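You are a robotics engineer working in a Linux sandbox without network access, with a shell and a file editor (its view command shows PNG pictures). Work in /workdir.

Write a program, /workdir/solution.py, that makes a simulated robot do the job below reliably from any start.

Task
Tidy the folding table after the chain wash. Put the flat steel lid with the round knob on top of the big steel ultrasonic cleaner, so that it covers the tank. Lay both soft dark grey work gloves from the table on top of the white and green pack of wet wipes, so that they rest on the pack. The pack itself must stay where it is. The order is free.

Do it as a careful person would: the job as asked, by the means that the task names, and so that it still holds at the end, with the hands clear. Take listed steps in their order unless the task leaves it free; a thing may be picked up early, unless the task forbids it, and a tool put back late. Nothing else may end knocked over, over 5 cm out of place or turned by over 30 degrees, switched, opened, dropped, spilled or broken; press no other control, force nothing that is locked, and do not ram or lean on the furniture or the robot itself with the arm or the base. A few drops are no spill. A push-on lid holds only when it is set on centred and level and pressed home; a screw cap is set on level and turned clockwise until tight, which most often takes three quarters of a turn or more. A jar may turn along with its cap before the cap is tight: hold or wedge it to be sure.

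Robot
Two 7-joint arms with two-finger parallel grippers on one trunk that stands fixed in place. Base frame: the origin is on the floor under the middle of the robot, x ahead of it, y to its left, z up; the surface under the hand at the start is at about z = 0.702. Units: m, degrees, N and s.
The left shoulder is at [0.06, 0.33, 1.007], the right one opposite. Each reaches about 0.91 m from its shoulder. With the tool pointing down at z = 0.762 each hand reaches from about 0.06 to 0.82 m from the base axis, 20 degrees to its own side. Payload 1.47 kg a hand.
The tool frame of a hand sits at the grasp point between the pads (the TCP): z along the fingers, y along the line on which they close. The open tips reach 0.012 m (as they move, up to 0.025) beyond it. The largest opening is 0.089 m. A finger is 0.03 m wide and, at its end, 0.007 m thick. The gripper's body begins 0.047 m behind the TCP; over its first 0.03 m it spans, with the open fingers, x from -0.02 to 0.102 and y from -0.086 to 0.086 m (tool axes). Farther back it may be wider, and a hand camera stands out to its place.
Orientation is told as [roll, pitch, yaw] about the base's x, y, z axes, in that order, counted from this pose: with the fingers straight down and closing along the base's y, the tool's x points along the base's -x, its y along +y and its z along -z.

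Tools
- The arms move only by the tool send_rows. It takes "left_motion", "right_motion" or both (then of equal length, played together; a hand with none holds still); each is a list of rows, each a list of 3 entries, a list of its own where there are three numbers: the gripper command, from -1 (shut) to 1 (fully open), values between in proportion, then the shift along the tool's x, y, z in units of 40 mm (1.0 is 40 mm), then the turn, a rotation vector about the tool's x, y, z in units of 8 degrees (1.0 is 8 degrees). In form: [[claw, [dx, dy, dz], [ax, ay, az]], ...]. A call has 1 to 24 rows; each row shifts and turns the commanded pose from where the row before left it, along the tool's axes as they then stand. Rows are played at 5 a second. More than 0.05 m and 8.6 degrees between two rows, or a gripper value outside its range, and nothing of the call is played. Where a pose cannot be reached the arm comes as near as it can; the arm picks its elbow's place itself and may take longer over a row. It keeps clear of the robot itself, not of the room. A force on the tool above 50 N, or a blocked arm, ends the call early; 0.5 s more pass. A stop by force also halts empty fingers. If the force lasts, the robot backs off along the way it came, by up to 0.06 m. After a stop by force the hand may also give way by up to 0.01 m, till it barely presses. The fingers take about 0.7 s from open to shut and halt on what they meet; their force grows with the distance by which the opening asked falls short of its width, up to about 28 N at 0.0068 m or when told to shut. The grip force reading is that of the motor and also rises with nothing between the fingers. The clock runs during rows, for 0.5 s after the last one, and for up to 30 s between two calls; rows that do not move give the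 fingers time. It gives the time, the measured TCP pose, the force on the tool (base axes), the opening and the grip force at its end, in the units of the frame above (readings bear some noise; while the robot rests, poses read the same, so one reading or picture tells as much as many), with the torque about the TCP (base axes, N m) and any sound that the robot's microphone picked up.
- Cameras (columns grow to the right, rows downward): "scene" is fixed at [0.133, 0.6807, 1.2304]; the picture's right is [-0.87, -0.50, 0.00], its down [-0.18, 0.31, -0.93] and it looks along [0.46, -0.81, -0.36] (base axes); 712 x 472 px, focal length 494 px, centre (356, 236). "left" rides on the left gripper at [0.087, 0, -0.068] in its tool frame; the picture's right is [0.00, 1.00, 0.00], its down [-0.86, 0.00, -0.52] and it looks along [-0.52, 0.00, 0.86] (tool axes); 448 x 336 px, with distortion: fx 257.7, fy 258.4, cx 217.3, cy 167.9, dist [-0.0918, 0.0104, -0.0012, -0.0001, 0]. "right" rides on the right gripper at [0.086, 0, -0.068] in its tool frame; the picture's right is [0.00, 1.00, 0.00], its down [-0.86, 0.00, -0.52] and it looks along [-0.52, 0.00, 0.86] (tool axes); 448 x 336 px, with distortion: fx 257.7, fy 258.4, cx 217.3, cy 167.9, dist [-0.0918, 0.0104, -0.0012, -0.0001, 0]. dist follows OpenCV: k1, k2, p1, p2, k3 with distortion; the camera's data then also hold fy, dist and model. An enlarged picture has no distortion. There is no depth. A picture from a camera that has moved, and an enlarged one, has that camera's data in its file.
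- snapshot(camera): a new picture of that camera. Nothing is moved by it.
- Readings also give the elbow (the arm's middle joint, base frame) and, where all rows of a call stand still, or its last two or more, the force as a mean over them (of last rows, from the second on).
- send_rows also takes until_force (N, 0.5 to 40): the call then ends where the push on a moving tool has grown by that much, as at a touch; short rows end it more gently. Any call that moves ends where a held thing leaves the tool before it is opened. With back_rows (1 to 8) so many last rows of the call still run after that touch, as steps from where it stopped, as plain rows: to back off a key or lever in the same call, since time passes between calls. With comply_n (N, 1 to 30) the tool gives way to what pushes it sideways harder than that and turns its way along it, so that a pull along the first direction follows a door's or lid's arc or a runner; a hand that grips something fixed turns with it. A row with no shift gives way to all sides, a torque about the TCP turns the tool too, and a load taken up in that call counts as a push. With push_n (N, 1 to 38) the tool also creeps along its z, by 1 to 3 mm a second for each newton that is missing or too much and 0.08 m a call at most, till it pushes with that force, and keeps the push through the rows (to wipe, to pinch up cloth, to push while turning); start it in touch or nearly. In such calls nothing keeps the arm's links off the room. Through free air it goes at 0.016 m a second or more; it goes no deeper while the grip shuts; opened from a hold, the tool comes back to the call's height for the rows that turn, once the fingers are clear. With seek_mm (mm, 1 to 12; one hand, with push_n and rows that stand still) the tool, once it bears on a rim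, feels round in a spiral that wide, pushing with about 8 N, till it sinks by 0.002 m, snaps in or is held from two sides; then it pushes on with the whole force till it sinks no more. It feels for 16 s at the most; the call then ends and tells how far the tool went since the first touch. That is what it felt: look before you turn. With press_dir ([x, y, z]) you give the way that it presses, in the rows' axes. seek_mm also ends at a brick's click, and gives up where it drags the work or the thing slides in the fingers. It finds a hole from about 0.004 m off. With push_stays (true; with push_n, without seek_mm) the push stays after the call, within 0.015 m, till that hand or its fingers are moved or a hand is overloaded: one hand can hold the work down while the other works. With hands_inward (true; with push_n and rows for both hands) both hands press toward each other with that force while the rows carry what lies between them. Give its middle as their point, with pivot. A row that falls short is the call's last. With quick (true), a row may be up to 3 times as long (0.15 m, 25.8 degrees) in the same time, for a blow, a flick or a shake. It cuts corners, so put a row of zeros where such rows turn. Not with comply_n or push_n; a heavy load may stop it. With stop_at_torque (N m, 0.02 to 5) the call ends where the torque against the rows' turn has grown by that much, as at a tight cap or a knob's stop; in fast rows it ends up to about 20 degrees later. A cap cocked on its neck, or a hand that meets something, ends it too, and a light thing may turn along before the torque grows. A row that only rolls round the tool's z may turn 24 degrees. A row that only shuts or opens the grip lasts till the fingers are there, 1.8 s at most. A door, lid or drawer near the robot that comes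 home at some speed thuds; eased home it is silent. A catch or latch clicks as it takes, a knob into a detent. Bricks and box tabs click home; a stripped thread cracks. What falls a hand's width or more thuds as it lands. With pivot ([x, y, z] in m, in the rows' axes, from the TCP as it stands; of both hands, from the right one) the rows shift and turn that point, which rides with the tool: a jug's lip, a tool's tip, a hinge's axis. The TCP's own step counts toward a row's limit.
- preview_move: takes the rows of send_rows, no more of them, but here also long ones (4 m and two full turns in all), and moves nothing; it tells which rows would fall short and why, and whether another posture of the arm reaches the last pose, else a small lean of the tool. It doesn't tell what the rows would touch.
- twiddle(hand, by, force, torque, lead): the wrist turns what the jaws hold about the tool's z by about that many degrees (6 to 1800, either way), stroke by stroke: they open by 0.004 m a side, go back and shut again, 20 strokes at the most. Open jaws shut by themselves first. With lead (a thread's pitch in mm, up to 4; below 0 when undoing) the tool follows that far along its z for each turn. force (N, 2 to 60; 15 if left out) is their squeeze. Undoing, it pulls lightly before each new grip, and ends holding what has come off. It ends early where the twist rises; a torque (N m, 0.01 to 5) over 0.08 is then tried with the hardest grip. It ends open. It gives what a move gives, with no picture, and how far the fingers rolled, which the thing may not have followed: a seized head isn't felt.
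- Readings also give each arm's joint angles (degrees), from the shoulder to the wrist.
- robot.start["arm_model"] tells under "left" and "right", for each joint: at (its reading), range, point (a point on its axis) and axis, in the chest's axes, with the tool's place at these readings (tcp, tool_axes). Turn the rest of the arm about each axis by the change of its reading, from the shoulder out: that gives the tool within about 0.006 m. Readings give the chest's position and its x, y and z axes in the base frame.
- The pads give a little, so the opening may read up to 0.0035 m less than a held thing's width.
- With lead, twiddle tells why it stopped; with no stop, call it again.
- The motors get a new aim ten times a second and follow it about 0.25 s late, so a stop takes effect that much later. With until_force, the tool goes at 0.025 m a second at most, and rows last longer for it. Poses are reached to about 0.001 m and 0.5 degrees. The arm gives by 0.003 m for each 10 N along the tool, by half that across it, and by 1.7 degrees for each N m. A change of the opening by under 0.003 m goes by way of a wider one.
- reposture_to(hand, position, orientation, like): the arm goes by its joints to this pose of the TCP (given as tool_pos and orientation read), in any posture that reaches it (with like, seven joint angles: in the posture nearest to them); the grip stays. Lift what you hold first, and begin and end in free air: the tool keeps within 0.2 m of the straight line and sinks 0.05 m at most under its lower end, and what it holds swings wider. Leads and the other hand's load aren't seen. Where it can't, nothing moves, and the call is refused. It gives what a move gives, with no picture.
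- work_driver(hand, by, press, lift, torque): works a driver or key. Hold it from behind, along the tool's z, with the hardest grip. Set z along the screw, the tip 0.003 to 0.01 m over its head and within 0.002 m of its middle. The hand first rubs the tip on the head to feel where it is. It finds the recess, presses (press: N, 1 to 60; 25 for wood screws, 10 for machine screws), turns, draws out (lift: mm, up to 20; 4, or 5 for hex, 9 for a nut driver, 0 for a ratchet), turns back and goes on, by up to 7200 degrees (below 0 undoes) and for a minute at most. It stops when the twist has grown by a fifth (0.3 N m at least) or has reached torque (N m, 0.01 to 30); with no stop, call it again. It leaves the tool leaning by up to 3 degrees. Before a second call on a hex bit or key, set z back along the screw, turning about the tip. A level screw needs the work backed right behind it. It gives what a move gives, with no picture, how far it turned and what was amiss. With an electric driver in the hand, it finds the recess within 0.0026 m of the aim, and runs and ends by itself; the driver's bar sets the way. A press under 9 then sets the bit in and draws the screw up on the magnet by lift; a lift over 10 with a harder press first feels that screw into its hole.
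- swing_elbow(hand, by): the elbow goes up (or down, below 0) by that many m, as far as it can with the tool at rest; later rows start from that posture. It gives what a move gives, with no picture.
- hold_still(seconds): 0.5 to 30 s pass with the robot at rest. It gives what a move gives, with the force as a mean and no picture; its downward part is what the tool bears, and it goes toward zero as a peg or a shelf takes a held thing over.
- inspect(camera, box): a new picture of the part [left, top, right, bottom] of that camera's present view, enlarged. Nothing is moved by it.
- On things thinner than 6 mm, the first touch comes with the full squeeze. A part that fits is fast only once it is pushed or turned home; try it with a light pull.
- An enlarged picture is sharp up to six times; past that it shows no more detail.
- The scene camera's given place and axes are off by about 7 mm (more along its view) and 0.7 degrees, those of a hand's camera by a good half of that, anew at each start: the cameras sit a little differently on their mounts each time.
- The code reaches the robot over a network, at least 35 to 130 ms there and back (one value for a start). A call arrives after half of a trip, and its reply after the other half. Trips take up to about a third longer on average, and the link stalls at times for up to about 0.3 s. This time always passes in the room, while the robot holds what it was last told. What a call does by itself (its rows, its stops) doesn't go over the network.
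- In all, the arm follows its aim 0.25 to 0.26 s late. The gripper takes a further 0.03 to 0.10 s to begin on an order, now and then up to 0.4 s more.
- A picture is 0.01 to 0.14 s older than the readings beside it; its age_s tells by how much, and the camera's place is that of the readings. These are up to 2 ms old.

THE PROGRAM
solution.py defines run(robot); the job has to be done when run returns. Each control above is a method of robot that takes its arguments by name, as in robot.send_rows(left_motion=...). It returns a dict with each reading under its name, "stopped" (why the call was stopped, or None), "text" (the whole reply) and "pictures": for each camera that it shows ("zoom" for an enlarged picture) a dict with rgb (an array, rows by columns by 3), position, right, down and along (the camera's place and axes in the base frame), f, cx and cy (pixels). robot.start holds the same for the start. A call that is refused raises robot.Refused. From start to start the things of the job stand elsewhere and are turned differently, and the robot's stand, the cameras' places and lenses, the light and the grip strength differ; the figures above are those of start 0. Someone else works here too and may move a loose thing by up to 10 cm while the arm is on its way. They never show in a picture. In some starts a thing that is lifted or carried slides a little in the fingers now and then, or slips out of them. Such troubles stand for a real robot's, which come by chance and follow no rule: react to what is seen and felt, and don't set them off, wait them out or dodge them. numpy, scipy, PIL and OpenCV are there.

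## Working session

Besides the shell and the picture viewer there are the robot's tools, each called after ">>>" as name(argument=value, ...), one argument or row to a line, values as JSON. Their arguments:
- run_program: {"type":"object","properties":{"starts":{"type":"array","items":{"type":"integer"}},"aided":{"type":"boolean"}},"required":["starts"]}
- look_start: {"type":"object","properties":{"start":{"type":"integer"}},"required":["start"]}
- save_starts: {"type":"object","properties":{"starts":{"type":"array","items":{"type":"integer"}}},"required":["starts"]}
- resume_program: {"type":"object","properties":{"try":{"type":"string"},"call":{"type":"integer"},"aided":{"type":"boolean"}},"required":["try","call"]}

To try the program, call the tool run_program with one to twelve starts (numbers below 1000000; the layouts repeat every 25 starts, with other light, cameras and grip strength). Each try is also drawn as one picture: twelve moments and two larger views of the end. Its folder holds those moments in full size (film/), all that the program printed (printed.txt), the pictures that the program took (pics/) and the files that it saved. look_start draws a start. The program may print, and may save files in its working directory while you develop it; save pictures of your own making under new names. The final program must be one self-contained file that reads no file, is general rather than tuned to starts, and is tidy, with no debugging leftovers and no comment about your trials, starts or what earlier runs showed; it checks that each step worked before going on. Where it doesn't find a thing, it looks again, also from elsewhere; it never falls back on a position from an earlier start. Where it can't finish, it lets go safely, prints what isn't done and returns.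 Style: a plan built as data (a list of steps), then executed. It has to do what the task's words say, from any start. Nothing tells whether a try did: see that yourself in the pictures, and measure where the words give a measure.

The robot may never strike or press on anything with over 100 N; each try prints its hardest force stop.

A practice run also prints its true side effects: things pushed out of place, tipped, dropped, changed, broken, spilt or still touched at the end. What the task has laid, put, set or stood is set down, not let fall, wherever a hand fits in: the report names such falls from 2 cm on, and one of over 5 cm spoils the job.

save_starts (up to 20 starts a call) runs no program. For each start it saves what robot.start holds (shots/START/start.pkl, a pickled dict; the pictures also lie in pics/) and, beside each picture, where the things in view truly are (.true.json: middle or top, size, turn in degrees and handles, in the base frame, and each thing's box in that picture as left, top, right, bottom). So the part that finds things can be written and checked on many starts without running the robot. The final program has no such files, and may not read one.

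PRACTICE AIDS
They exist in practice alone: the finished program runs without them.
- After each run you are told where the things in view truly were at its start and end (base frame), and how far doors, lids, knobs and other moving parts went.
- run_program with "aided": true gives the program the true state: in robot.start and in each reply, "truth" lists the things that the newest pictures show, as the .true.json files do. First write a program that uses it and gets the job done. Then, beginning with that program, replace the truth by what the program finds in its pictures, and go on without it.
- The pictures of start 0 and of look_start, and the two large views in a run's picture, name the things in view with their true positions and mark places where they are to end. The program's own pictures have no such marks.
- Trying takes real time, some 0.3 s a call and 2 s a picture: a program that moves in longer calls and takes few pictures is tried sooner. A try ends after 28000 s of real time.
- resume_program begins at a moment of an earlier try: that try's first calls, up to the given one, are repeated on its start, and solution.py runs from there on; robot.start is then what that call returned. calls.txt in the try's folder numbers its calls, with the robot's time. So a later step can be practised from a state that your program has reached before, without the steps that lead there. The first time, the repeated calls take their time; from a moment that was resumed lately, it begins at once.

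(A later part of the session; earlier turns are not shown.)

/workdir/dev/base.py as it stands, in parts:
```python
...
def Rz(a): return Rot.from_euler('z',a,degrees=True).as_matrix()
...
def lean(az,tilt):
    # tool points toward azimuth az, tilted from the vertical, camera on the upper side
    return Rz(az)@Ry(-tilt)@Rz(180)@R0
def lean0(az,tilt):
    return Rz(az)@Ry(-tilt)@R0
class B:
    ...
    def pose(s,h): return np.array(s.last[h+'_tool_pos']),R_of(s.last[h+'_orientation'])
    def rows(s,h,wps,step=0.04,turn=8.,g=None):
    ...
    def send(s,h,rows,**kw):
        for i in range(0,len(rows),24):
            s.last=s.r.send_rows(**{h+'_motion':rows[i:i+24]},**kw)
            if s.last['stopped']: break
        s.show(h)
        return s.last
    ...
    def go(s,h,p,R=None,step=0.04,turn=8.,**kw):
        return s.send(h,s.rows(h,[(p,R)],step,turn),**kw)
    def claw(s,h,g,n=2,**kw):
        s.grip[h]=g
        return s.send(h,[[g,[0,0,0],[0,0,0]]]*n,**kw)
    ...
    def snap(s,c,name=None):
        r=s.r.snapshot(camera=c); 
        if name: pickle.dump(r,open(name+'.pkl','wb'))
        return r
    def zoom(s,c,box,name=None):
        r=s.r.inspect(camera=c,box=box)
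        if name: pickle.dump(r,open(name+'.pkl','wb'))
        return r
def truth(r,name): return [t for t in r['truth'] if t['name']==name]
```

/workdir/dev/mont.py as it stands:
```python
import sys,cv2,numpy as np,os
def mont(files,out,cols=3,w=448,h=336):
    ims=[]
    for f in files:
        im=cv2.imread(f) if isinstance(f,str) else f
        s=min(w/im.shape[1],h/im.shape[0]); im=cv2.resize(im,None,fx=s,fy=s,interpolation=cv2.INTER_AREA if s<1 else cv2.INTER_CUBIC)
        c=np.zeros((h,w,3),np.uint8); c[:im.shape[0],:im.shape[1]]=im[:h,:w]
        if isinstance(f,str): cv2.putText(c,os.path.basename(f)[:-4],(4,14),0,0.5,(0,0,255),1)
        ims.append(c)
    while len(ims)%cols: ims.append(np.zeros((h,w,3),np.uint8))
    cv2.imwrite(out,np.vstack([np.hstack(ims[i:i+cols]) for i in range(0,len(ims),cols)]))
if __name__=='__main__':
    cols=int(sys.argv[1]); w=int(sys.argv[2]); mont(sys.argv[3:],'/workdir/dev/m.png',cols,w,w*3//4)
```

View /workdir/dev/m.png

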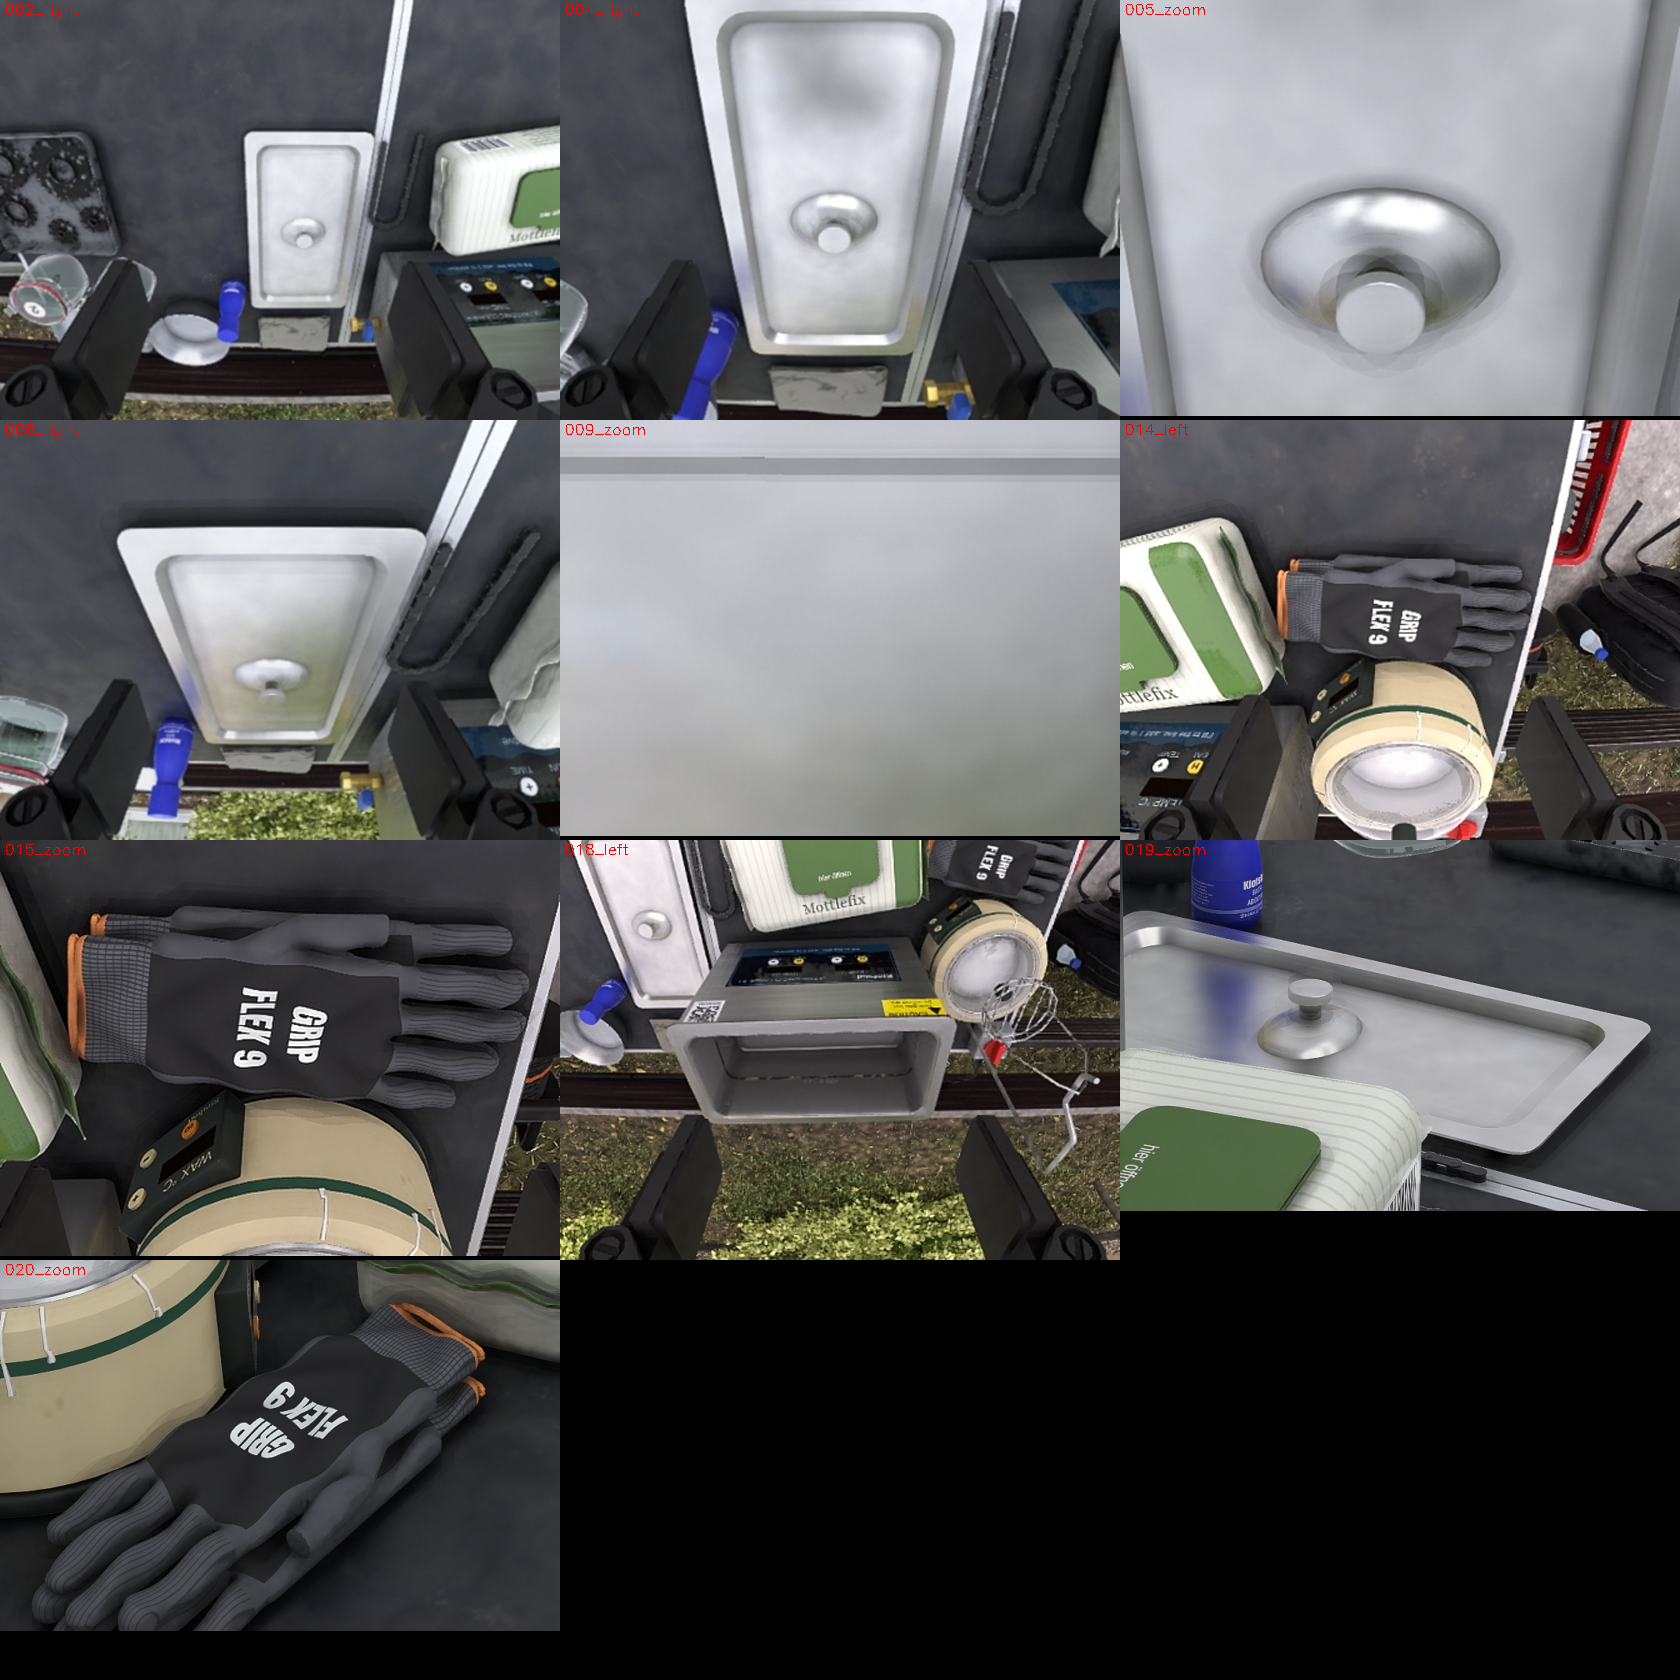

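```bash
cd /workdir; cat > dev/camu.py <<'E'
import json,cv2,numpy as np
def load(path):
    c=json.load(open(path[:-4]+'.json')); c={k:(np.array(v) if isinstance(v,list) else v) for k,v in c.items()}
    c['rgb']=cv2.imread(path)[:,:,::-1].copy(); return c
def proj(c,P):
    d=np.asarray(P,float)-c['position']; z=d@c['along']; x=d@c['right']/z; y=d@c['down']/z
    if c.get('dist') is not None:
        k1,k2,p1,p2,k3=c['dist']; r2=x*x+y*y; k=1+k1*r2+k2*r2*r2+k3*r2**3
        x,y=x*k+2*p1*x*y+p2*(r2+2*x*x),y*k+p1*(r2+2*y*y)+2*p2*x*y
    return np.stack([c['cx']+c['f']*x,c['cy']+c.get('fy',c['f'])*y],-1)
def rect(c,ctr,z,half,res):
    # columns: -y to the right, rows: -x down
    n=int(2*half[0]/res); m=int(2*half[1]/res)
    X=ctr[0]+half[0]-(np.arange(n)+.5)*res; Y=ctr[1]+half[1]-(np.arange(m)+.5)*res
    P=np.stack(np.broadcast_arrays(X[:,None],Y[None,:],z),-1)
    uv=proj(c,P).astype(np.float32)
    return cv2.remap(c['rgb'],uv[...,0],uv[...,1],cv2.INTER_CUBIC)
def grid(im,res,step=0.01):
    im=im.copy(); n,m=im.shape[:2]
    for i in range(-40,41):
        r=int(round(n/2+i*step/res)); cc=int(round(m/2+i*step/res))
        for j in range(-40,41):
            c2=int(round(m/2+j*step/res))
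            if 0<=r<n and 0<=c2<m: cv2.circle(im,(c2,r),2 if (i%5==0 and j%5==0) else 0,(255,0,0),-1)
    return im
E
cat > /tmp/a.py <<'E'
import sys; sys.path.insert(0,'/workdir/dev')
from camu import *
P='/workdir/runs/003_start0/pics/'
a=grid(rect(load(P+'004_right.png'),(0.658,-0.299),0.712,(0.2,0.1),0.0005),0.0005)
b=grid(rect(load(P+'015_zoom.png'),(0.556,0.254),0.73,(0.1,0.15),0.0005),0.0005)
c=grid(rect(load(P+'018_left.png'),(0.768,-0.011),0.964,(0.1,0.18),0.0005),0.0005)
d=grid(rect(load(P+'005_zoom.png'),(0.658,-0.299),0.73,(0.025,0.015),0.000125),0.000125,0.005)
out=np.zeros((800,1240,3),np.uint8); out[:,:400]=a; out[:400,400:1000]=b; out[400:,400:1120]=c; out[:400,1000:]=d
cv2.imwrite('/workdir/dev/m.png',out[:,:,::-1])
E
python3 /tmp/a.py
```

```text
(no output)
```

View /workdir/dev/m.png

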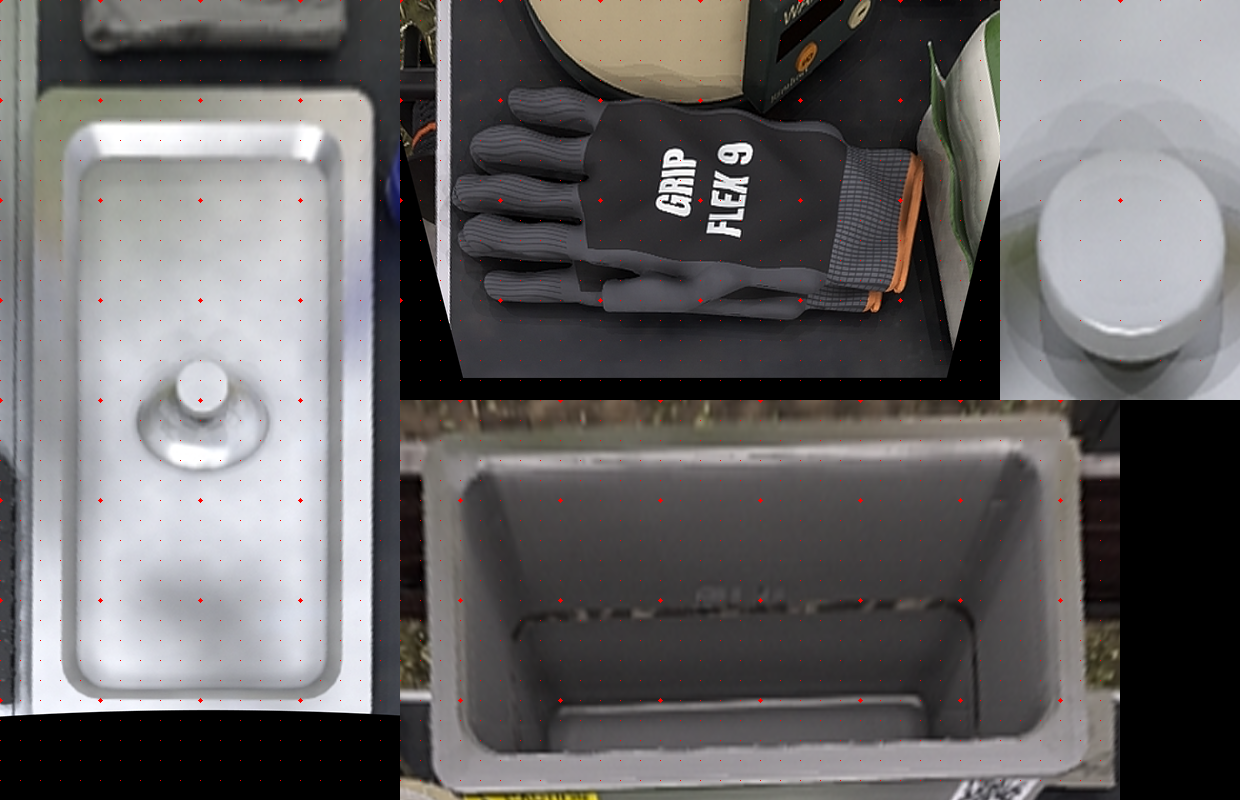

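```bash
cd /workdir; cat > dev/kin.py <<'E'
import pickle,numpy as np
from scipy.spatial.transform import Rotation as Rot
from scipy.optimize import least_squares
import sys; sys.path.insert(0,'/workdir/dev')
from base import *
M=pickle.load(open('/workdir/shots/0/start.pkl','rb'))['arm_model']
def fk(h,q,pts=False):
    m=M[h]; R=np.eye(3); t=np.zeros(3); P=[]
    for i in range(7):
        a=np.array(m['axis'][i]); a/=np.linalg.norm(a); p=np.array(m['point'][i])
        P.append(R@p+t+[0,0,1.007])
        Ri=Rot.from_rotvec(a*np.radians(q[i]-m['at'][i])).as_matrix()
        t=t+R@(p-Ri@p); R=R@Ri
    out=(R@np.array(m['tcp'])+t+[0,0,1.007],R@np.array(m['tool_axes']).T)
    return out+(P,) if pts else out
def ik(h,p,R,q0,w=1e-4):
    rg=np.array(M[h]['range'])
    def f(q):
        p1,R1=fk(h,q); return np.r_[p1-p,0.2*Rot.from_matrix(R1@R.T).as_rotvec(),w*np.radians(q-q0)]
    r=least_squares(f,np.clip(q0,rg[:,0]+1,rg[:,1]-1),bounds=(rg[:,0],rg[:,1]),x_scale=30)
    return r.x,np.linalg.norm(r.fun[:6])
E
cat > /tmp/a.py <<'E'
import sys; sys.path.insert(0,'/workdir/dev')
from kin import *
print(fk('right',[134.3,-35.0,-123.5,107.3,-34.9,57.1,-153.8],True))
print(fk('left',[42.0,42.1,-36.9,20.9,23.1,111.8,-154.7]))
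S=np.array([0.06,-0.33,1.007])
def wristd(p,R):
    j7=p-0.247*R[:,2]; d=j7-S; ax=d@R[:,2]; rad=np.sqrt(d@d-ax*ax)
    return np.hypot(ax,rad-0.076)
for c in [(0.718,-0.111),(0.718,-0.061),(0.718,0.039),(0.768,-0.061),(0.768,-0.011),(0.768,0.089)]:
    row=[]
    for az in range(-30,91,15):
        t=next((t for t in range(0,70) if wristd(np.array([*c,1.025]),lean(az,t))<0.638),99)
        row.append(t)
    print(c,round(np.degrees(np.arctan2(c[1]+.33,c[0]-.06))),row)
P=fk('left',[42.0,42.1,-36.9,20.9,23.1,111.8,-154.7],True)[2]; print(np.linalg.norm(P[4]-P[0]))
for q4 in (0,10,15,20,25,30,40): 
    P=fk('left',[42.0,42.1,-36.9,q4,23.1,111.8,-154.7],True)[2]; print(q4,np.linalg.norm(P[4]-P[0]))
E
python3 /tmp/a.py
```

```text
(array([ 0.60126791, -0.30178002,  0.84972755]), array([[-9.99997731e-01,  2.88912569e-04, -2.11301032e-03],
       [ 2.94402585e-04,  9.99996581e-01, -2.59834688e-03],
       [ 2.11225240e-03, -2.59896304e-03, -9.99994397e-01]]), [array([ 0.06 , -0.33 ,  1.007]), array([ 0.06 , -0.33 ,  1.007]), array([ 0.17738647, -0.45031109,  1.24702214]), array([ 0.22534757, -0.43671847,  1.23035231]), array([ 0.53360114, -0.33471021,  1.0967634 ]), array([ 0.53360114, -0.33471021,  1.0967634 ]), array([ 0.60159942, -0.30139079,  0.99952668])])
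(array([0.57300249, 0.01477039, 1.19506504]), array([[-9.86811276e-01,  5.51524904e-03,  1.61781019e-01],
       [ 5.57700835e-03,  9.99984446e-01, -7.23730393e-05],
       [-1.61778902e-01,  8.30835554e-04, -9.86826685e-01]]))
(0.718, -0.111) 18 [12, 10, 8, 8, 8, 9, 11, 14, 25]
(0.718, -0.061) 22 [19, 14, 12, 12, 12, 13, 15, 19, 31]
(0.718, 0.039) 29 [42, 29, 24, 21, 21, 22, 24, 30, 45]
(0.768, -0.061) 21 [35, 27, 23, 22, 22, 24, 28, 38, 99]
(0.768, -0.011) 24 [47, 34, 28, 26, 26, 28, 32, 42, 99]
(0.768, 0.089) 31 [99, 58, 44, 39, 37, 38, 43, 56, 99]
0.648811212286477
0 0.6360859982680764
10 0.644831214294381
15 0.6473790962761916
20 0.6487031028413984
25 0.6488006619847417
30 0.6476715842052605
40 0.6417446705498899
```

```bash
cd /workdir; cat >> dev/base.py <<'E'
def project(c,P):
    d=np.asarray(P,float)-c['position']; z=d@c['along']; x=d@c['right']/z; y=d@c['down']/z
    if c.get('dist') is not None:
        k1,k2,p1,p2,k3=c['dist']; r2=x*x+y*y; k=1+k1*r2+k2*r2*r2+k3*r2**3
        x,y=x*k+2*p1*x*y+p2*(r2+2*x*x),y*k+p1*(r2+2*y*y)+2*p2*x*y
    return np.stack([c['cx']+c['f']*x,c['cy']+c.get('fy',c['f'])*y],-1)
def sz(b,P,half=0.1,cam='scene'):
    c=b.r.start['pictures']['scene'] if cam=='scene' else b.snap(cam)['pictures'][cam]
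    u,v=project(c,P); h=c['f']*half/((np.asarray(P)-c['position'])@c['along'])
    H,W=c['rgb'].shape[:2]
    box=[int(max(0,u-h)),int(max(0,v-h*.75)),int(min(W,u+h)),int(min(H,v+h*.75))]
    try: return b.zoom(cam,box)
    except b.r.Refused as e: print('refused',e)
E
cat > dev/e2.py <<'E'
def run(robot):
    b=B(robot)
    lid=truth(robot.start,'steel lid')[0]; rim=truth(robot.start,'cleaner rim')[0]
    K=np.array(lid['handles'][0]); C=np.array(rim['top'])
    b.go('left',[0.3,0.42,1.15],lean0(0,0))
    ap=45; tilt=32
    ag=ap-(rim['yaw']+180)+(lid['yaw']+90)
    b.send('right',b.rows('right',[([0.4,-0.35,1.1],lean0(-90,0)),([0.45,-0.35,1.05],lean0(-180,0)),([0.55,-0.30,0.95],lean(ag,tilt))]))
    b.snap('right')
    Rg=lean(ag,tilt); fw=Rz(ag)@[1,0,0]
    G=K+[0,0,0.014]-0.005*fw
    b.grip['right']=0.1
    b.go('right',G+[0,0,0.06],Rg)
    b.snap('right')
    b.go('right',G+[0,0,0.01],Rg)
    b.go('right',G+[0,0,-0.015],Rg,step=0.003,until_force=3)
    print(b.last['text'])
    sz(b,K,0.06); b.snap('right')
    b.go('right',G,Rg)
    b.claw('right',-1,4)
    sz(b,K,0.06); b.snap('right')
    b.go('right',G+[0,0,0.05],Rg,step=0.02)
    print(truth(b.snap('right'),'steel lid'))
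    b.go('right',G+[-0.1,0,0.29],Rg)
    Rp=lean(ap,tilt); P=C+[0,0,0.017+0.014]-0.005*(Rz(ap)@[1,0,0])
    b.go('right',P+[-0.1,-0.1,0.04],Rp)
    b.snap('right')
    b.go('right',P+[0,0,0.03],Rp)
    print(truth(b.snap('right'),'steel lid')); sz(b,C,0.2)
    b.go('right',P+[0,0,-0.02],Rp,step=0.004,until_force=4)
    print(truth(b.snap('right'),'steel lid')); sz(b,C,0.2)
    b.claw('right',0.3,3)
    b.go('right',P-0.08*Rp[:,2],Rp)
    print(truth(b.snap('right'),'steel lid')); sz(b,C,0.2)
E
cat dev/base.py dev/e2.py > solution.py
```

```text
(no output)
```

>>> run_program(
  starts=[0],
  aided=true,
)

```text
start 0: the program ran to its end; ended at 32 s after 29 calls; force stops 0; side effects: none; picture: runs/004_start0/film.png
truly, at the start (base frame, m): steel lid middle [0.658, -0.299, 0.716], turned -90.0 degrees; cleaner rim top [0.768, -0.011, 0.964], turned -88.0 degrees; work glove middle [0.556, 0.254, 0.726]; wet wipes pack middle [0.558, 0.006, 0.744], turned 100.0 degrees; work glove middle [0.551, 0.262, 0.71]; wipes flap middle [0.546, 0.012, 0.791], turned to -0.0 degrees (shut 0.0, open 150.0)
truly, at the end (base frame, m): steel lid middle [0.77, -0.01, 0.978], turned -1.0 degrees; cleaner rim top [0.768, -0.011, 0.964], turned -88.0 degrees; work glove middle [0.556, 0.254, 0.726]; wet wipes pack middle [0.558, 0.006, 0.744], turned 100.0 degrees; work glove middle [0.551, 0.262, 0.71]; run button middle [0.684, -0.038, 0.802], slid to -0.0 (shut 0.0, open 0.002); time button middle [0.685, -0.075, 0.802], slid to -0.0 (shut 0.0, open 0.002); ultrasonic cleaner middle [0.769, -0.029, 0.833], turned -88.0 degrees; temperature button middle [0.682, 0.019, 0.802], slid to -0.0 (shut 0.0, open 0.002); heat button middle [0.681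, 0.057, 0.802], slid to -0.0 (shut 0.0, open 0.002); wipes flap middle [0.546, 0.012, 0.791], turned to -0.0 degrees (shut 0.0, open 150.0); wire dipping basket middle [0.705, 0.259, 0.97], turned -90.0 degrees; dome lid middle [0.705, 0.259, 0.833], turned -90.0 degrees; five chain link middle [0.557, -0.15, 0.705], turned to -0.0 degrees (shut 0.0, open 80.0); three chain link middle [0.532, -0.15, 0.705], turned to -0.0 degrees (shut 0.0, open 80.0); twenty-one chain link middle [0.557, -0.197, 0.705], turned to 0.0 degrees (shut 0.0, open 80.0)
truly, parts that move: wipes flap turns from 0 (shut) to 150 (open) degrees: -0 at the start, -0 to -0 on the way, -0 at the end; twenty-three chain link turns from 0 (shut) to 80 (open) degrees: 0 at the start, 0 to 0 on the way, 0 at the end; three chain link turns from 0 (shut) to 80 (open) degrees: -0 at the start, -0 to -0 on the way, -0 at the end; five chain link turns from 0 (shut) to 80 (open) degrees: -0 at the start, -0 to -0 on the way, -0 at the end; fifteen chain link turns from 0 (shut) to 80 (open) degrees: -0 at the start, -0 to -0 on the way, -0 at the end; thirteen chain link turns from 0 (shut) to 80 (open) degrees: -0 at the start, -0 to -0 on the way, -0 at the end; time button slides from 0 (shut) to 2 (open) mm: -0 at the start, -0 to -0 on the way, -0 at the end; drain valve turns from 0 (shut) to 90 (open) degrees: -0 at the start, -0 to -0 on the way, -0 at the end
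d in row 9 (right hand): the force on the tool changed by as much as was asked; the commanded pose now lies on the row's line, as far along as the tool got
right 16.4 [0.6528, -0.295, 0.7404] [-0.1, 32.1, 132.7] F [0.3, 0.4, 0.5] T [-0.01, 0.01, 0.04] w 0.0489 0.2 q [5.6, 37.4, 2.7, 109.2, -66.0, 30.1, 112.6] None []
right 18.2 [0.6532, -0.2948, 0.7417] [0.0, 31.6, 132.9] F [0.5, 1.7, 1.0] T [0.1, -0.26, 0.09] w 0.0236 27.8 q [5.1, 37.3, 3.1, 109.0, -65.1, 30.2, 111.3] None []
right 19.6 [0.6541, -0.2951, 0.7899] [0.3, 32.1, 132.9] F [-0.6, 0.2, -3.0] T [0.03, -0.01, 0.0] w 0.0236 28.1 q [4.1, 31.1, 5.2, 110.8, -60.0, 33.7, 105.3] None []
[{'name': 'steel lid', 'centre': [0.659, -0.3, 0.764], 'size': [0.171, 0.326, 0.028], 'yaw': -90.0, 'tilt': 1, 'foot_top_z': [0.749, 0.78], 'handles': [[0.659, -0.3, 0.775]]}]
right 21.8 [0.5543, -0.2963, 1.0305] [-0.2, 32.3, 133.4] F [-0.1, 0.2, -2.0] T [0.02, -0.01, 0.0] w 0.0236 27.7 q [2.8, -8.9, 10.7, 123.7, -33.3, 52.6, 77.8] None []
right 25.0 [0.6653, -0.1141, 1.036] [-0.3, 31.9, -135.0] F [0.8, 0.2, -2.3] T [0.0, 0.06, -0.01] w 0.0236 28.0 q [6.6, 12.9, 10.3, 100.7, 20.2, 40.0, -41.5] None []
right 26.5 [0.7652, -0.0164, 1.0259] [0.4, 32.2, -135.3] F [0.4, -0.2, -1.4] T [-0.04, 0.01, -0.02] w 0.0236 27.9 q [16.6, 41.4, 7.9, 60.7, 9.1, 48.6, -27.7] None []
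[{'name': 'steel lid', 'centre': [0.77, -0.011, 0.997], 'size': [0.171, 0.326, 0.028], 'yaw': -1.0, 'tilt': 1, 'foot_top_z': [0.98, 1.014], 'handles': [[0.77, -0.011, 1.008]]}]
right 28.8 [0.765, -0.0146, 1.0058] [0.1, 32.3, -134.9] F [-0.8, 0.2, -1.7] T [0.06, -0.02, 0.01] w 0.0236 27.9 q [16.2, 41.8, 8.5, 63.3, 9.6, 45.9, -28.9] stopped in row 8 (right hand): the force on the tool changed by as much as was asked; the commanded pose now lies on the row's line, as far along as the tool got []
[{'name': 'steel lid', 'centre': [0.77, -0.01, 0.978], 'size': [0.171, 0.326, 0.028], 'yaw': -1.0, 'tilt': 0, 'foot_top_z': [0.963, 0.992], 'handles': [[0.77, -0.01, 0.989]]}]
right 30.4 [0.7646, -0.0148, 1.0058] [0.0, 31.9, -134.9] F [-0.1, -0.1, 0.1] T [0.02, 0.01, -0.01] w 0.0581 0.0 q [16.3, 42.0, 8.4, 62.7, 9.4, 46.6, -28.7] None []
right 31.8 [0.735, -0.0448, 1.0619] [0.0, 31.9, -134.9] F [-0.2, -0.5, -1.1] T [-0.01, -0.01, 0.01] w 0.0581 0.1 q [13.4, 31.3, 9.2, 70.8, 10.8, 49.6, -30.0] None []
[{'name': 'steel lid', 'centre': [0.77, -0.01, 0.978], 'size': [0.171, 0.326, 0.028], 'yaw': -1.0, 'tilt': 0, 'foot_top_z': [0.963, 0.992], 'handles': [[0.77, -0.01, 0.989]]}]
```

```bash
cd /workdir; grep -n "^right\|^left " runs/004_start0/printed.txt | cut -c1-230 | head -30 | grep -v "right_"; python3 dev/mont.py 4 448 $(ls runs/004_start0/pics/*.png | grep -v 000_)
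```

```text
1:left 2.2 [0.2994, 0.4215, 1.149] [-0.1, 0.0, 0.0] F [0.0, 0.1, -0.6] T [-0.01, 0.01, -0.01] w 0.0887 0.1 q [56.6, -59.7, -32.5, 117.3, -30.5, 114.5, -155.0] None []
2:right 10.0 [0.5505, -0.2998, 0.9493] [-0.5, 31.9, 132.7] F [-0.1, 0.4, 0.0] T [-0.01, 0.01, -0.03] w 0.0887 0.0 q [0.1, -4.1, 11.9, 131.3, -40.5, 42.4, 87.4] None []
3:right 11.7 [0.6548, -0.2965, 0.8012] [0.6, 32.1, 133.2] F [0.9, 0.7, 0.3] T [0.0, 0.01, 0.02] w 0.0489 0.0 q [2.7, 29.9, 6.8, 110.8, -59.1, 35.0, 103.7] None []
4:right 12.9 [0.653, -0.295, 0.751] [-0.1, 32.1, 133.3] F [0.1, 0.4, 0.6] T [-0.01, 0.0, -0.03] w 0.0489 0.1 q [4.9, 35.9, 3.5, 109.8, -65.4, 30.5, 111.0] None []
5:right 15.3 [0.6555, -0.2961, 0.7321] [-0.1, 32.1, 132.8] F [0.0, 0.5, 0.2] T [0.01, 0.05, -0.01] w 0.0489 0.1 q [5.7, 38.9, 2.4, 108.1, -66.7, 29.8, 113.2] stopped in row 9 (right hand): the force on the tool changed by as much 
23:right joints allow a turn about the tool's z of: [150.0, -290.0]
27:right 16.4 [0.6528, -0.295, 0.7404] [-0.1, 32.1, 132.7] F [0.3, 0.4, 0.5] T [-0.01, 0.01, 0.04] w 0.0489 0.2 q [5.6, 37.4, 2.7, 109.2, -66.0, 30.1, 112.6] None []
28:right 18.2 [0.6532, -0.2948, 0.7417] [0.0, 31.6, 132.9] F [0.5, 1.7, 1.0] T [0.1, -0.26, 0.09] w 0.0236 27.8 q [5.1, 37.3, 3.1, 109.0, -65.1, 30.2, 111.3] None []
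29:right 19.6 [0.6541, -0.2951, 0.7899] [0.3, 32.1, 132.9] F [-0.6, 0.2, -3.0] T [0.03, -0.01, 0.0] w 0.0236 28.1 q [4.1, 31.1, 5.2, 110.8, -60.0, 33.7, 105.3] None []
31:right 21.8 [0.5543, -0.2963, 1.0305] [-0.2, 32.3, 133.4] F [-0.1, 0.2, -2.0] T [0.02, -0.01, 0.0] w 0.0236 27.7 q [2.8, -8.9, 10.7, 123.7, -33.3, 52.6, 77.8] None []
32:right 25.0 [0.6653, -0.1141, 1.036] [-0.3, 31.9, -135.0] F [0.8, 0.2, -2.3] T [0.0, 0.06, -0.01] w 0.0236 28.0 q [6.6, 12.9, 10.3, 100.7, 20.2, 40.0, -41.5] None []
33:right 26.5 [0.7652, -0.0164, 1.0259] [0.4, 32.2, -135.3] F [0.4, -0.2, -1.4] T [-0.04, 0.01, -0.02] w 0.0236 27.9 q [16.6, 41.4, 7.9, 60.7, 9.1, 48.6, -27.7] None []
35:right 28.8 [0.765, -0.0146, 1.0058] [0.1, 32.3, -134.9] F [-0.8, 0.2, -1.7] T [0.06, -0.02, 0.01] w 0.0236 27.9 q [16.2, 41.8, 8.5, 63.3, 9.6, 45.9, -28.9] stopped in row 8 (right hand): the force on the tool changed by as much
37:right 30.4 [0.7646, -0.0148, 1.0058] [0.0, 31.9, -134.9] F [-0.1, -0.1, 0.1] T [0.02, 0.01, -0.01] w 0.0581 0.0 q [16.3, 42.0, 8.4, 62.7, 9.4, 46.6, -28.7] None []
38:right 31.8 [0.735, -0.0448, 1.0619] [0.0, 31.9, -134.9] F [-0.2, -0.5, -1.1] T [-0.01, -0.01, 0.01] w 0.0581 0.1 q [13.4, 31.3, 9.2, 70.8, 10.8, 49.6, -30.0] None []
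```

View /workdir/dev/m.png

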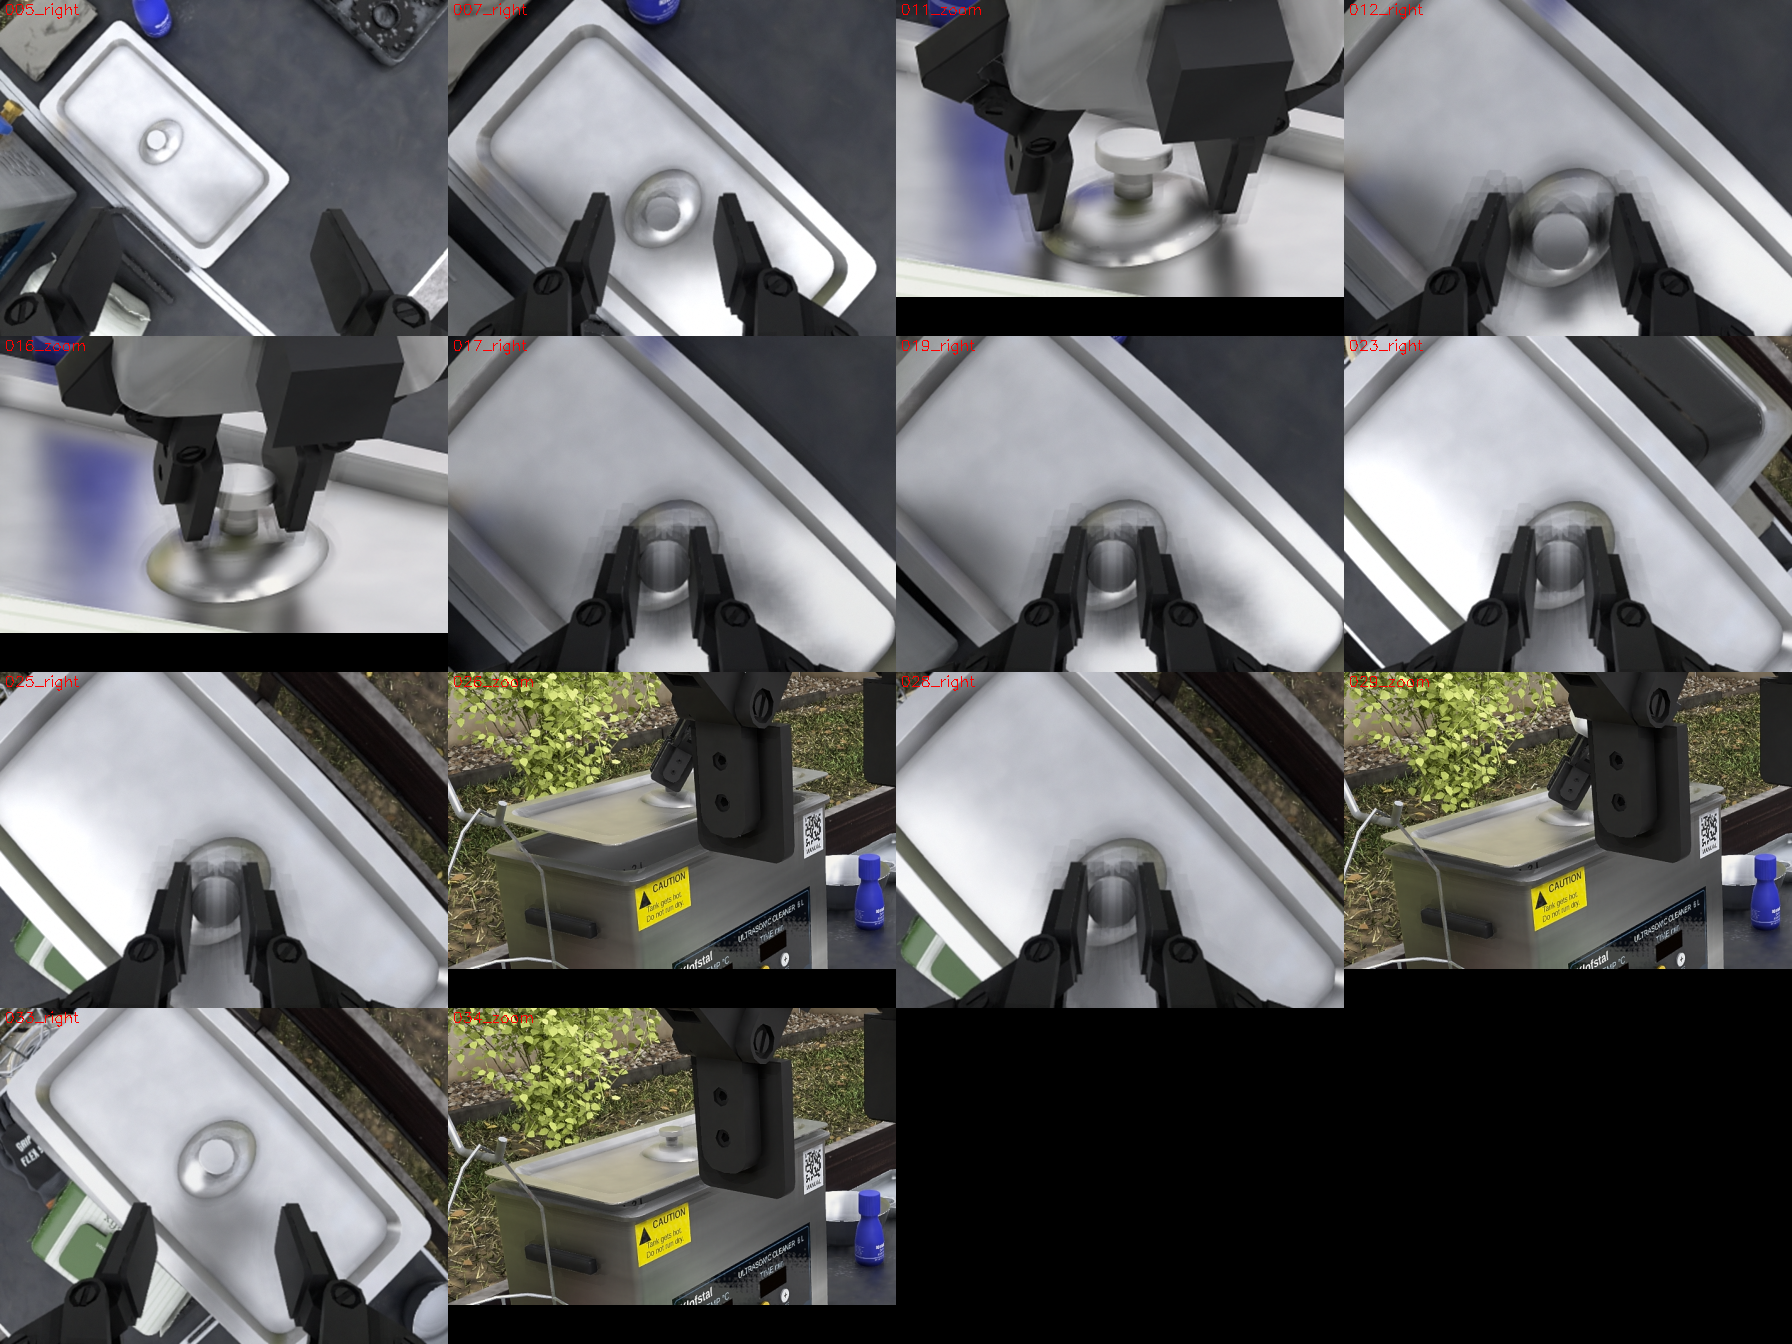

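```bash
cd /workdir; cat runs/004_start0/calls.txt | tr '\n' ';'; cat > dev/e3.py <<'E'
def run(robot):
    b=B(robot); b.grip['right']=-1
    C=np.array([0.768,-0.011,0.964])
    b.last=robot.hold_still(seconds=0.5)
    p,R=b.pose('right')
    b.go('left',[0.4,0.45,1.15],lean0(-40,20))
    for dx,dy,da in [(-0.002,0,3)]:
        R1=Rz(da)@R; p1=p+[dx,dy,0]
        b.go('right',p1,R1)
        print(truth(b.snap('right'),'steel lid'))
        b.go('right',p1-[0,0,0.05],R1,step=0.004,until_force=4)
        print(truth(b.snap('right'),'steel lid')); sz(b,C,0.2); sz(b,C+[-0.08,0.15,0],0.06,'left')
    b.claw('right',0.3,3)
    b.go('right',p-0.08*R[:,2],R)
    print(truth(b.snap('right'),'steel lid')); sz(b,C,0.2); sz(b,C+[-0.08,0.15,0],0.06)
E
cat dev/base.py dev/e3.py > solution.py
```

```text
1 2.2 s send_rows;2 7.8 s send_rows;3 10.0 s send_rows;4 10.1 s snapshot;5 11.7 s send_rows;6 11.8 s snapshot;7 12.9 s send_rows;8 15.3 s send_rows;9 15.4 s inspect;10 15.6 s snapshot;11 16.4 s send_rows;12 18.2 s send_rows;13 18.2 s inspect;14 18.3 s snapshot;15 19.6 s send_rows;16 19.7 s snapshot;17 21.8 s send_rows;18 25.0 s send_rows;19 25.1 s snapshot;20 26.5 s send_rows;21 26.6 s snapshot;22 26.6 s inspect;23 28.8 s send_rows;24 28.9 s snapshot;25 29.0 s inspect;26 30.4 s send_rows;27 31.8 s send_rows;28 31.9 s snapshot;29 31.9 s inspect;
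```

>>> resume_program(
  try="runs/004_start0",
  call=20,
  aided=true,
)

```text
start 0: the program crashed; ended at 34 s after 6 calls; force stops 0; side effects: cleaner cover is still touched; picture: runs/005_start0/film.png
truly, at the start (base frame, m): steel lid middle [0.658, -0.299, 0.716], turned -90.0 degrees; cleaner rim top [0.768, -0.011, 0.964], turned -88.0 degrees; work glove middle [0.556, 0.254, 0.726]; wet wipes pack middle [0.558, 0.006, 0.744], turned 100.0 degrees; work glove middle [0.551, 0.262, 0.71]; wipes flap middle [0.546, 0.012, 0.791], turned to -0.0 degrees (shut 0.0, open 150.0)
truly, at the end (base frame, m): steel lid middle [0.768, -0.011, 0.969], turned 2.0 degrees; cleaner rim top [0.768, -0.011, 0.964], turned -88.0 degrees; work glove middle [0.556, 0.254, 0.726]; wet wipes pack middle [0.558, 0.006, 0.744], turned 100.0 degrees; work glove middle [0.551, 0.262, 0.71]; ultrasonic cleaner middle [0.769, -0.029, 0.833], turned -88.0 degrees; wire dipping basket middle [0.705, 0.259, 0.97], turned -90.0 degrees; wipes flap middle [0.546, 0.012, 0.791], turned to -0.0 degrees (shut 0.0, open 150.0); dome lid middle [0.705, 0.259, 0.833], turned -90.0 degrees; wax melter middle [0.714, 0.258, 0.89], turned -90.0 degrees; length of bicycle chain middle [0.506, -0.15, 0.705], turned 0.0 degrees; twenty-three chain link middle [0.532, -0.197, 0.705], turned to 0.0 degrees (shut 0.0, open 80.0); greasy rag middle [0.898, -0.305, 0.707]; bottle cap middle [0.778, -0.416, 0.793], turned -90.0 degrees
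truly, parts that move: wipes flap turns from 0 (shut) to 150 (open) degrees: -0 at the start, -0 to -0 on the way, -0 at the end; twenty-three chain link turns from 0 (shut) to 80 (open) degrees: 0 at the start, 0 to 0 on the way, 0 at the end; three chain link turns from 0 (shut) to 80 (open) degrees: -0 at the start, -0 to -0 on the way, -0 at the end; five chain link turns from 0 (shut) to 80 (open) degrees: -0 at the start, -0 to -0 on the way, -0 at the end; fifteen chain link turns from 0 (shut) to 80 (open) degrees: -0 at the start, -0 to -0 on the way, -0 at the end; thirteen chain link turns from 0 (shut) to 80 (open) degrees: -0 at the start, -0 to -0 on the way, -0 at the end; time button slides from 0 (shut) to 2 (open) mm: -0 at the start, -0 to -0 on the way, -0 at the end; drain valve turns from 0 (shut) to 90 (open) degrees: -0 at the start, -0 to -0 on the way, -0 at the end
left 30.3 [0.3988, 0.451, 1.1509] [0.2, -20.1, -40.2] F [0.0, 0.3, 0.0] T [0.0, 0.01, -0.03] w 0.0887 0.0 q [100.5, -92.1, -26.3, 109.9, -61.9, 128.7, -175.5] None []
right 31.2 [0.763, -0.0163, 1.025] [0.1, 32.1, -132.3] F [0.4, 0.1, -2.6] T [-0.02, 0.05, 0.01] w 0.0234 28.1 q [15.3, 41.8, 9.4, 60.0, 9.9, 50.0, -31.4] None []
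[{'name': 'steel lid', 'centre': [0.768, -0.012, 0.997], 'size': [0.171, 0.326, 0.028], 'yaw': 1.0, 'tilt': 1, 'foot_top_z': [0.981, 1.012], 'handles': [[0.767, -0.012, 1.008]]}]
right 33.8 [0.7638, -0.0156, 0.998] [0.0, 32.1, -132.2] F [0.0, 0.3, -1.3] T [0.15, 0.08, -0.04] w 0.0234 27.7 q [15.0, 42.3, 9.9, 63.5, 10.3, 46.2, -32.5] stopped in row 9 (right hand): the force on the tool changed by as much as was asked; the commanded pose now lies on the row's line, as far along as the tool got []
[{'name': 'steel lid', 'centre': [0.768, -0.011, 0.969], 'size': [0.171, 0.326, 0.028], 'yaw': 2.0, 'tilt': 0, 'foot_top_z': [0.955, 0.983], 'handles': [[0.768, -0.011, 0.98]]}]
Traceback (most recent call last):
  File "solution.py", line 81, in run
    print(truth(b.snap('right'),'steel lid')); sz(b,C,0.2); sz(b,C+[-0.08,0.15,0],0.06,'left')
                                               ~~^^^^^^^^^
  File "solution.py", line 64, in sz
    c=b.r.start['pictures']['scene'] if cam=='scene' else b.snap(cam)['pictures'][cam]
      ~~~~~~~~~~~~~~~~~~~~~^^^^^^^^^
KeyError: 'scene'
```

```bash
cd /workdir; python3 - <<'E'
s=open('dev/base.py').read()
s=s.replace("c=b.r.start['pictures']['scene'] if cam=='scene' else b.snap(cam)['pictures'][cam]","""if cam=='scene' and not hasattr(b,'sc'): b.sc=b.r.start['pictures'].get('scene') or b.snap('scene')['pictures']['scene']
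    c=b.sc if cam=='scene' else b.snap(cam)['pictures'][cam]""")
s+='''
def gl(r):
    for t in r['truth']:
        if t['name']=='work glove': print('   G',t['centre'],t['corners'],t['top_z'])
'''
open('dev/base.py','w').write(s)
E
cat > dev/e4.py <<'E'
def run(robot):
    b=B(robot)
    g=max(truth(robot.start,'work glove'),key=lambda t:t['top_z']); pk=truth(robot.start,'wet wipes pack')[0]
    G=np.array(g['centre']); P=np.array(pk['centre'])
    b.go('right',[0.3,-0.42,1.15],lean0(0,0))
    R=lean0(-8,0)
    b.grip['left']=0.6
    G=G+[-0.005,0,0]
    b.go('left',[G[0],G[1],0.80],R)
    b.snap('left')
    b.go('left',[G[0],G[1],0.765],R)
    b.go('left',[G[0],G[1],0.72],R,step=0.004,until_force=4)
    gl(sz(b,G,0.15))
    b.claw('left',-1,5)
    gl(sz(b,G,0.15))
    b.go('left',[G[0],G[1],0.80],R,step=0.02)
    gl(sz(b,G+[0,0,.03],0.15))
    b.go('left',[G[0],G[1],0.93],R,step=0.02)
    gl(sz(b,G+[0,0,.12],0.2)); b.snap('left')
    R=lean0(10,0)
    b.go('left',[P[0]-0.02,P[1],0.93],R,step=0.02)
    gl(sz(b,P+[0,0,.12],0.2))
    b.go('left',[P[0]-0.02,P[1],0.87],R,step=0.02)
    gl(sz(b,P+[0,0,.08],0.2))
    b.go('left',[P[0]-0.02,P[1],0.825],R,step=0.005,until_force=4)
    gl(sz(b,P+[0,0,.08],0.2))
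    b.claw('left',0.6,4)
    gl(sz(b,P+[0,0,.08],0.2))
    b.go('left',[P[0]-0.02,P[1],0.95],R,step=0.02)
    gl(sz(b,P+[0,0,.08],0.2)); b.snap('left')
E
cat dev/base.py dev/e4.py > solution.py
```

```text
(no output)
```

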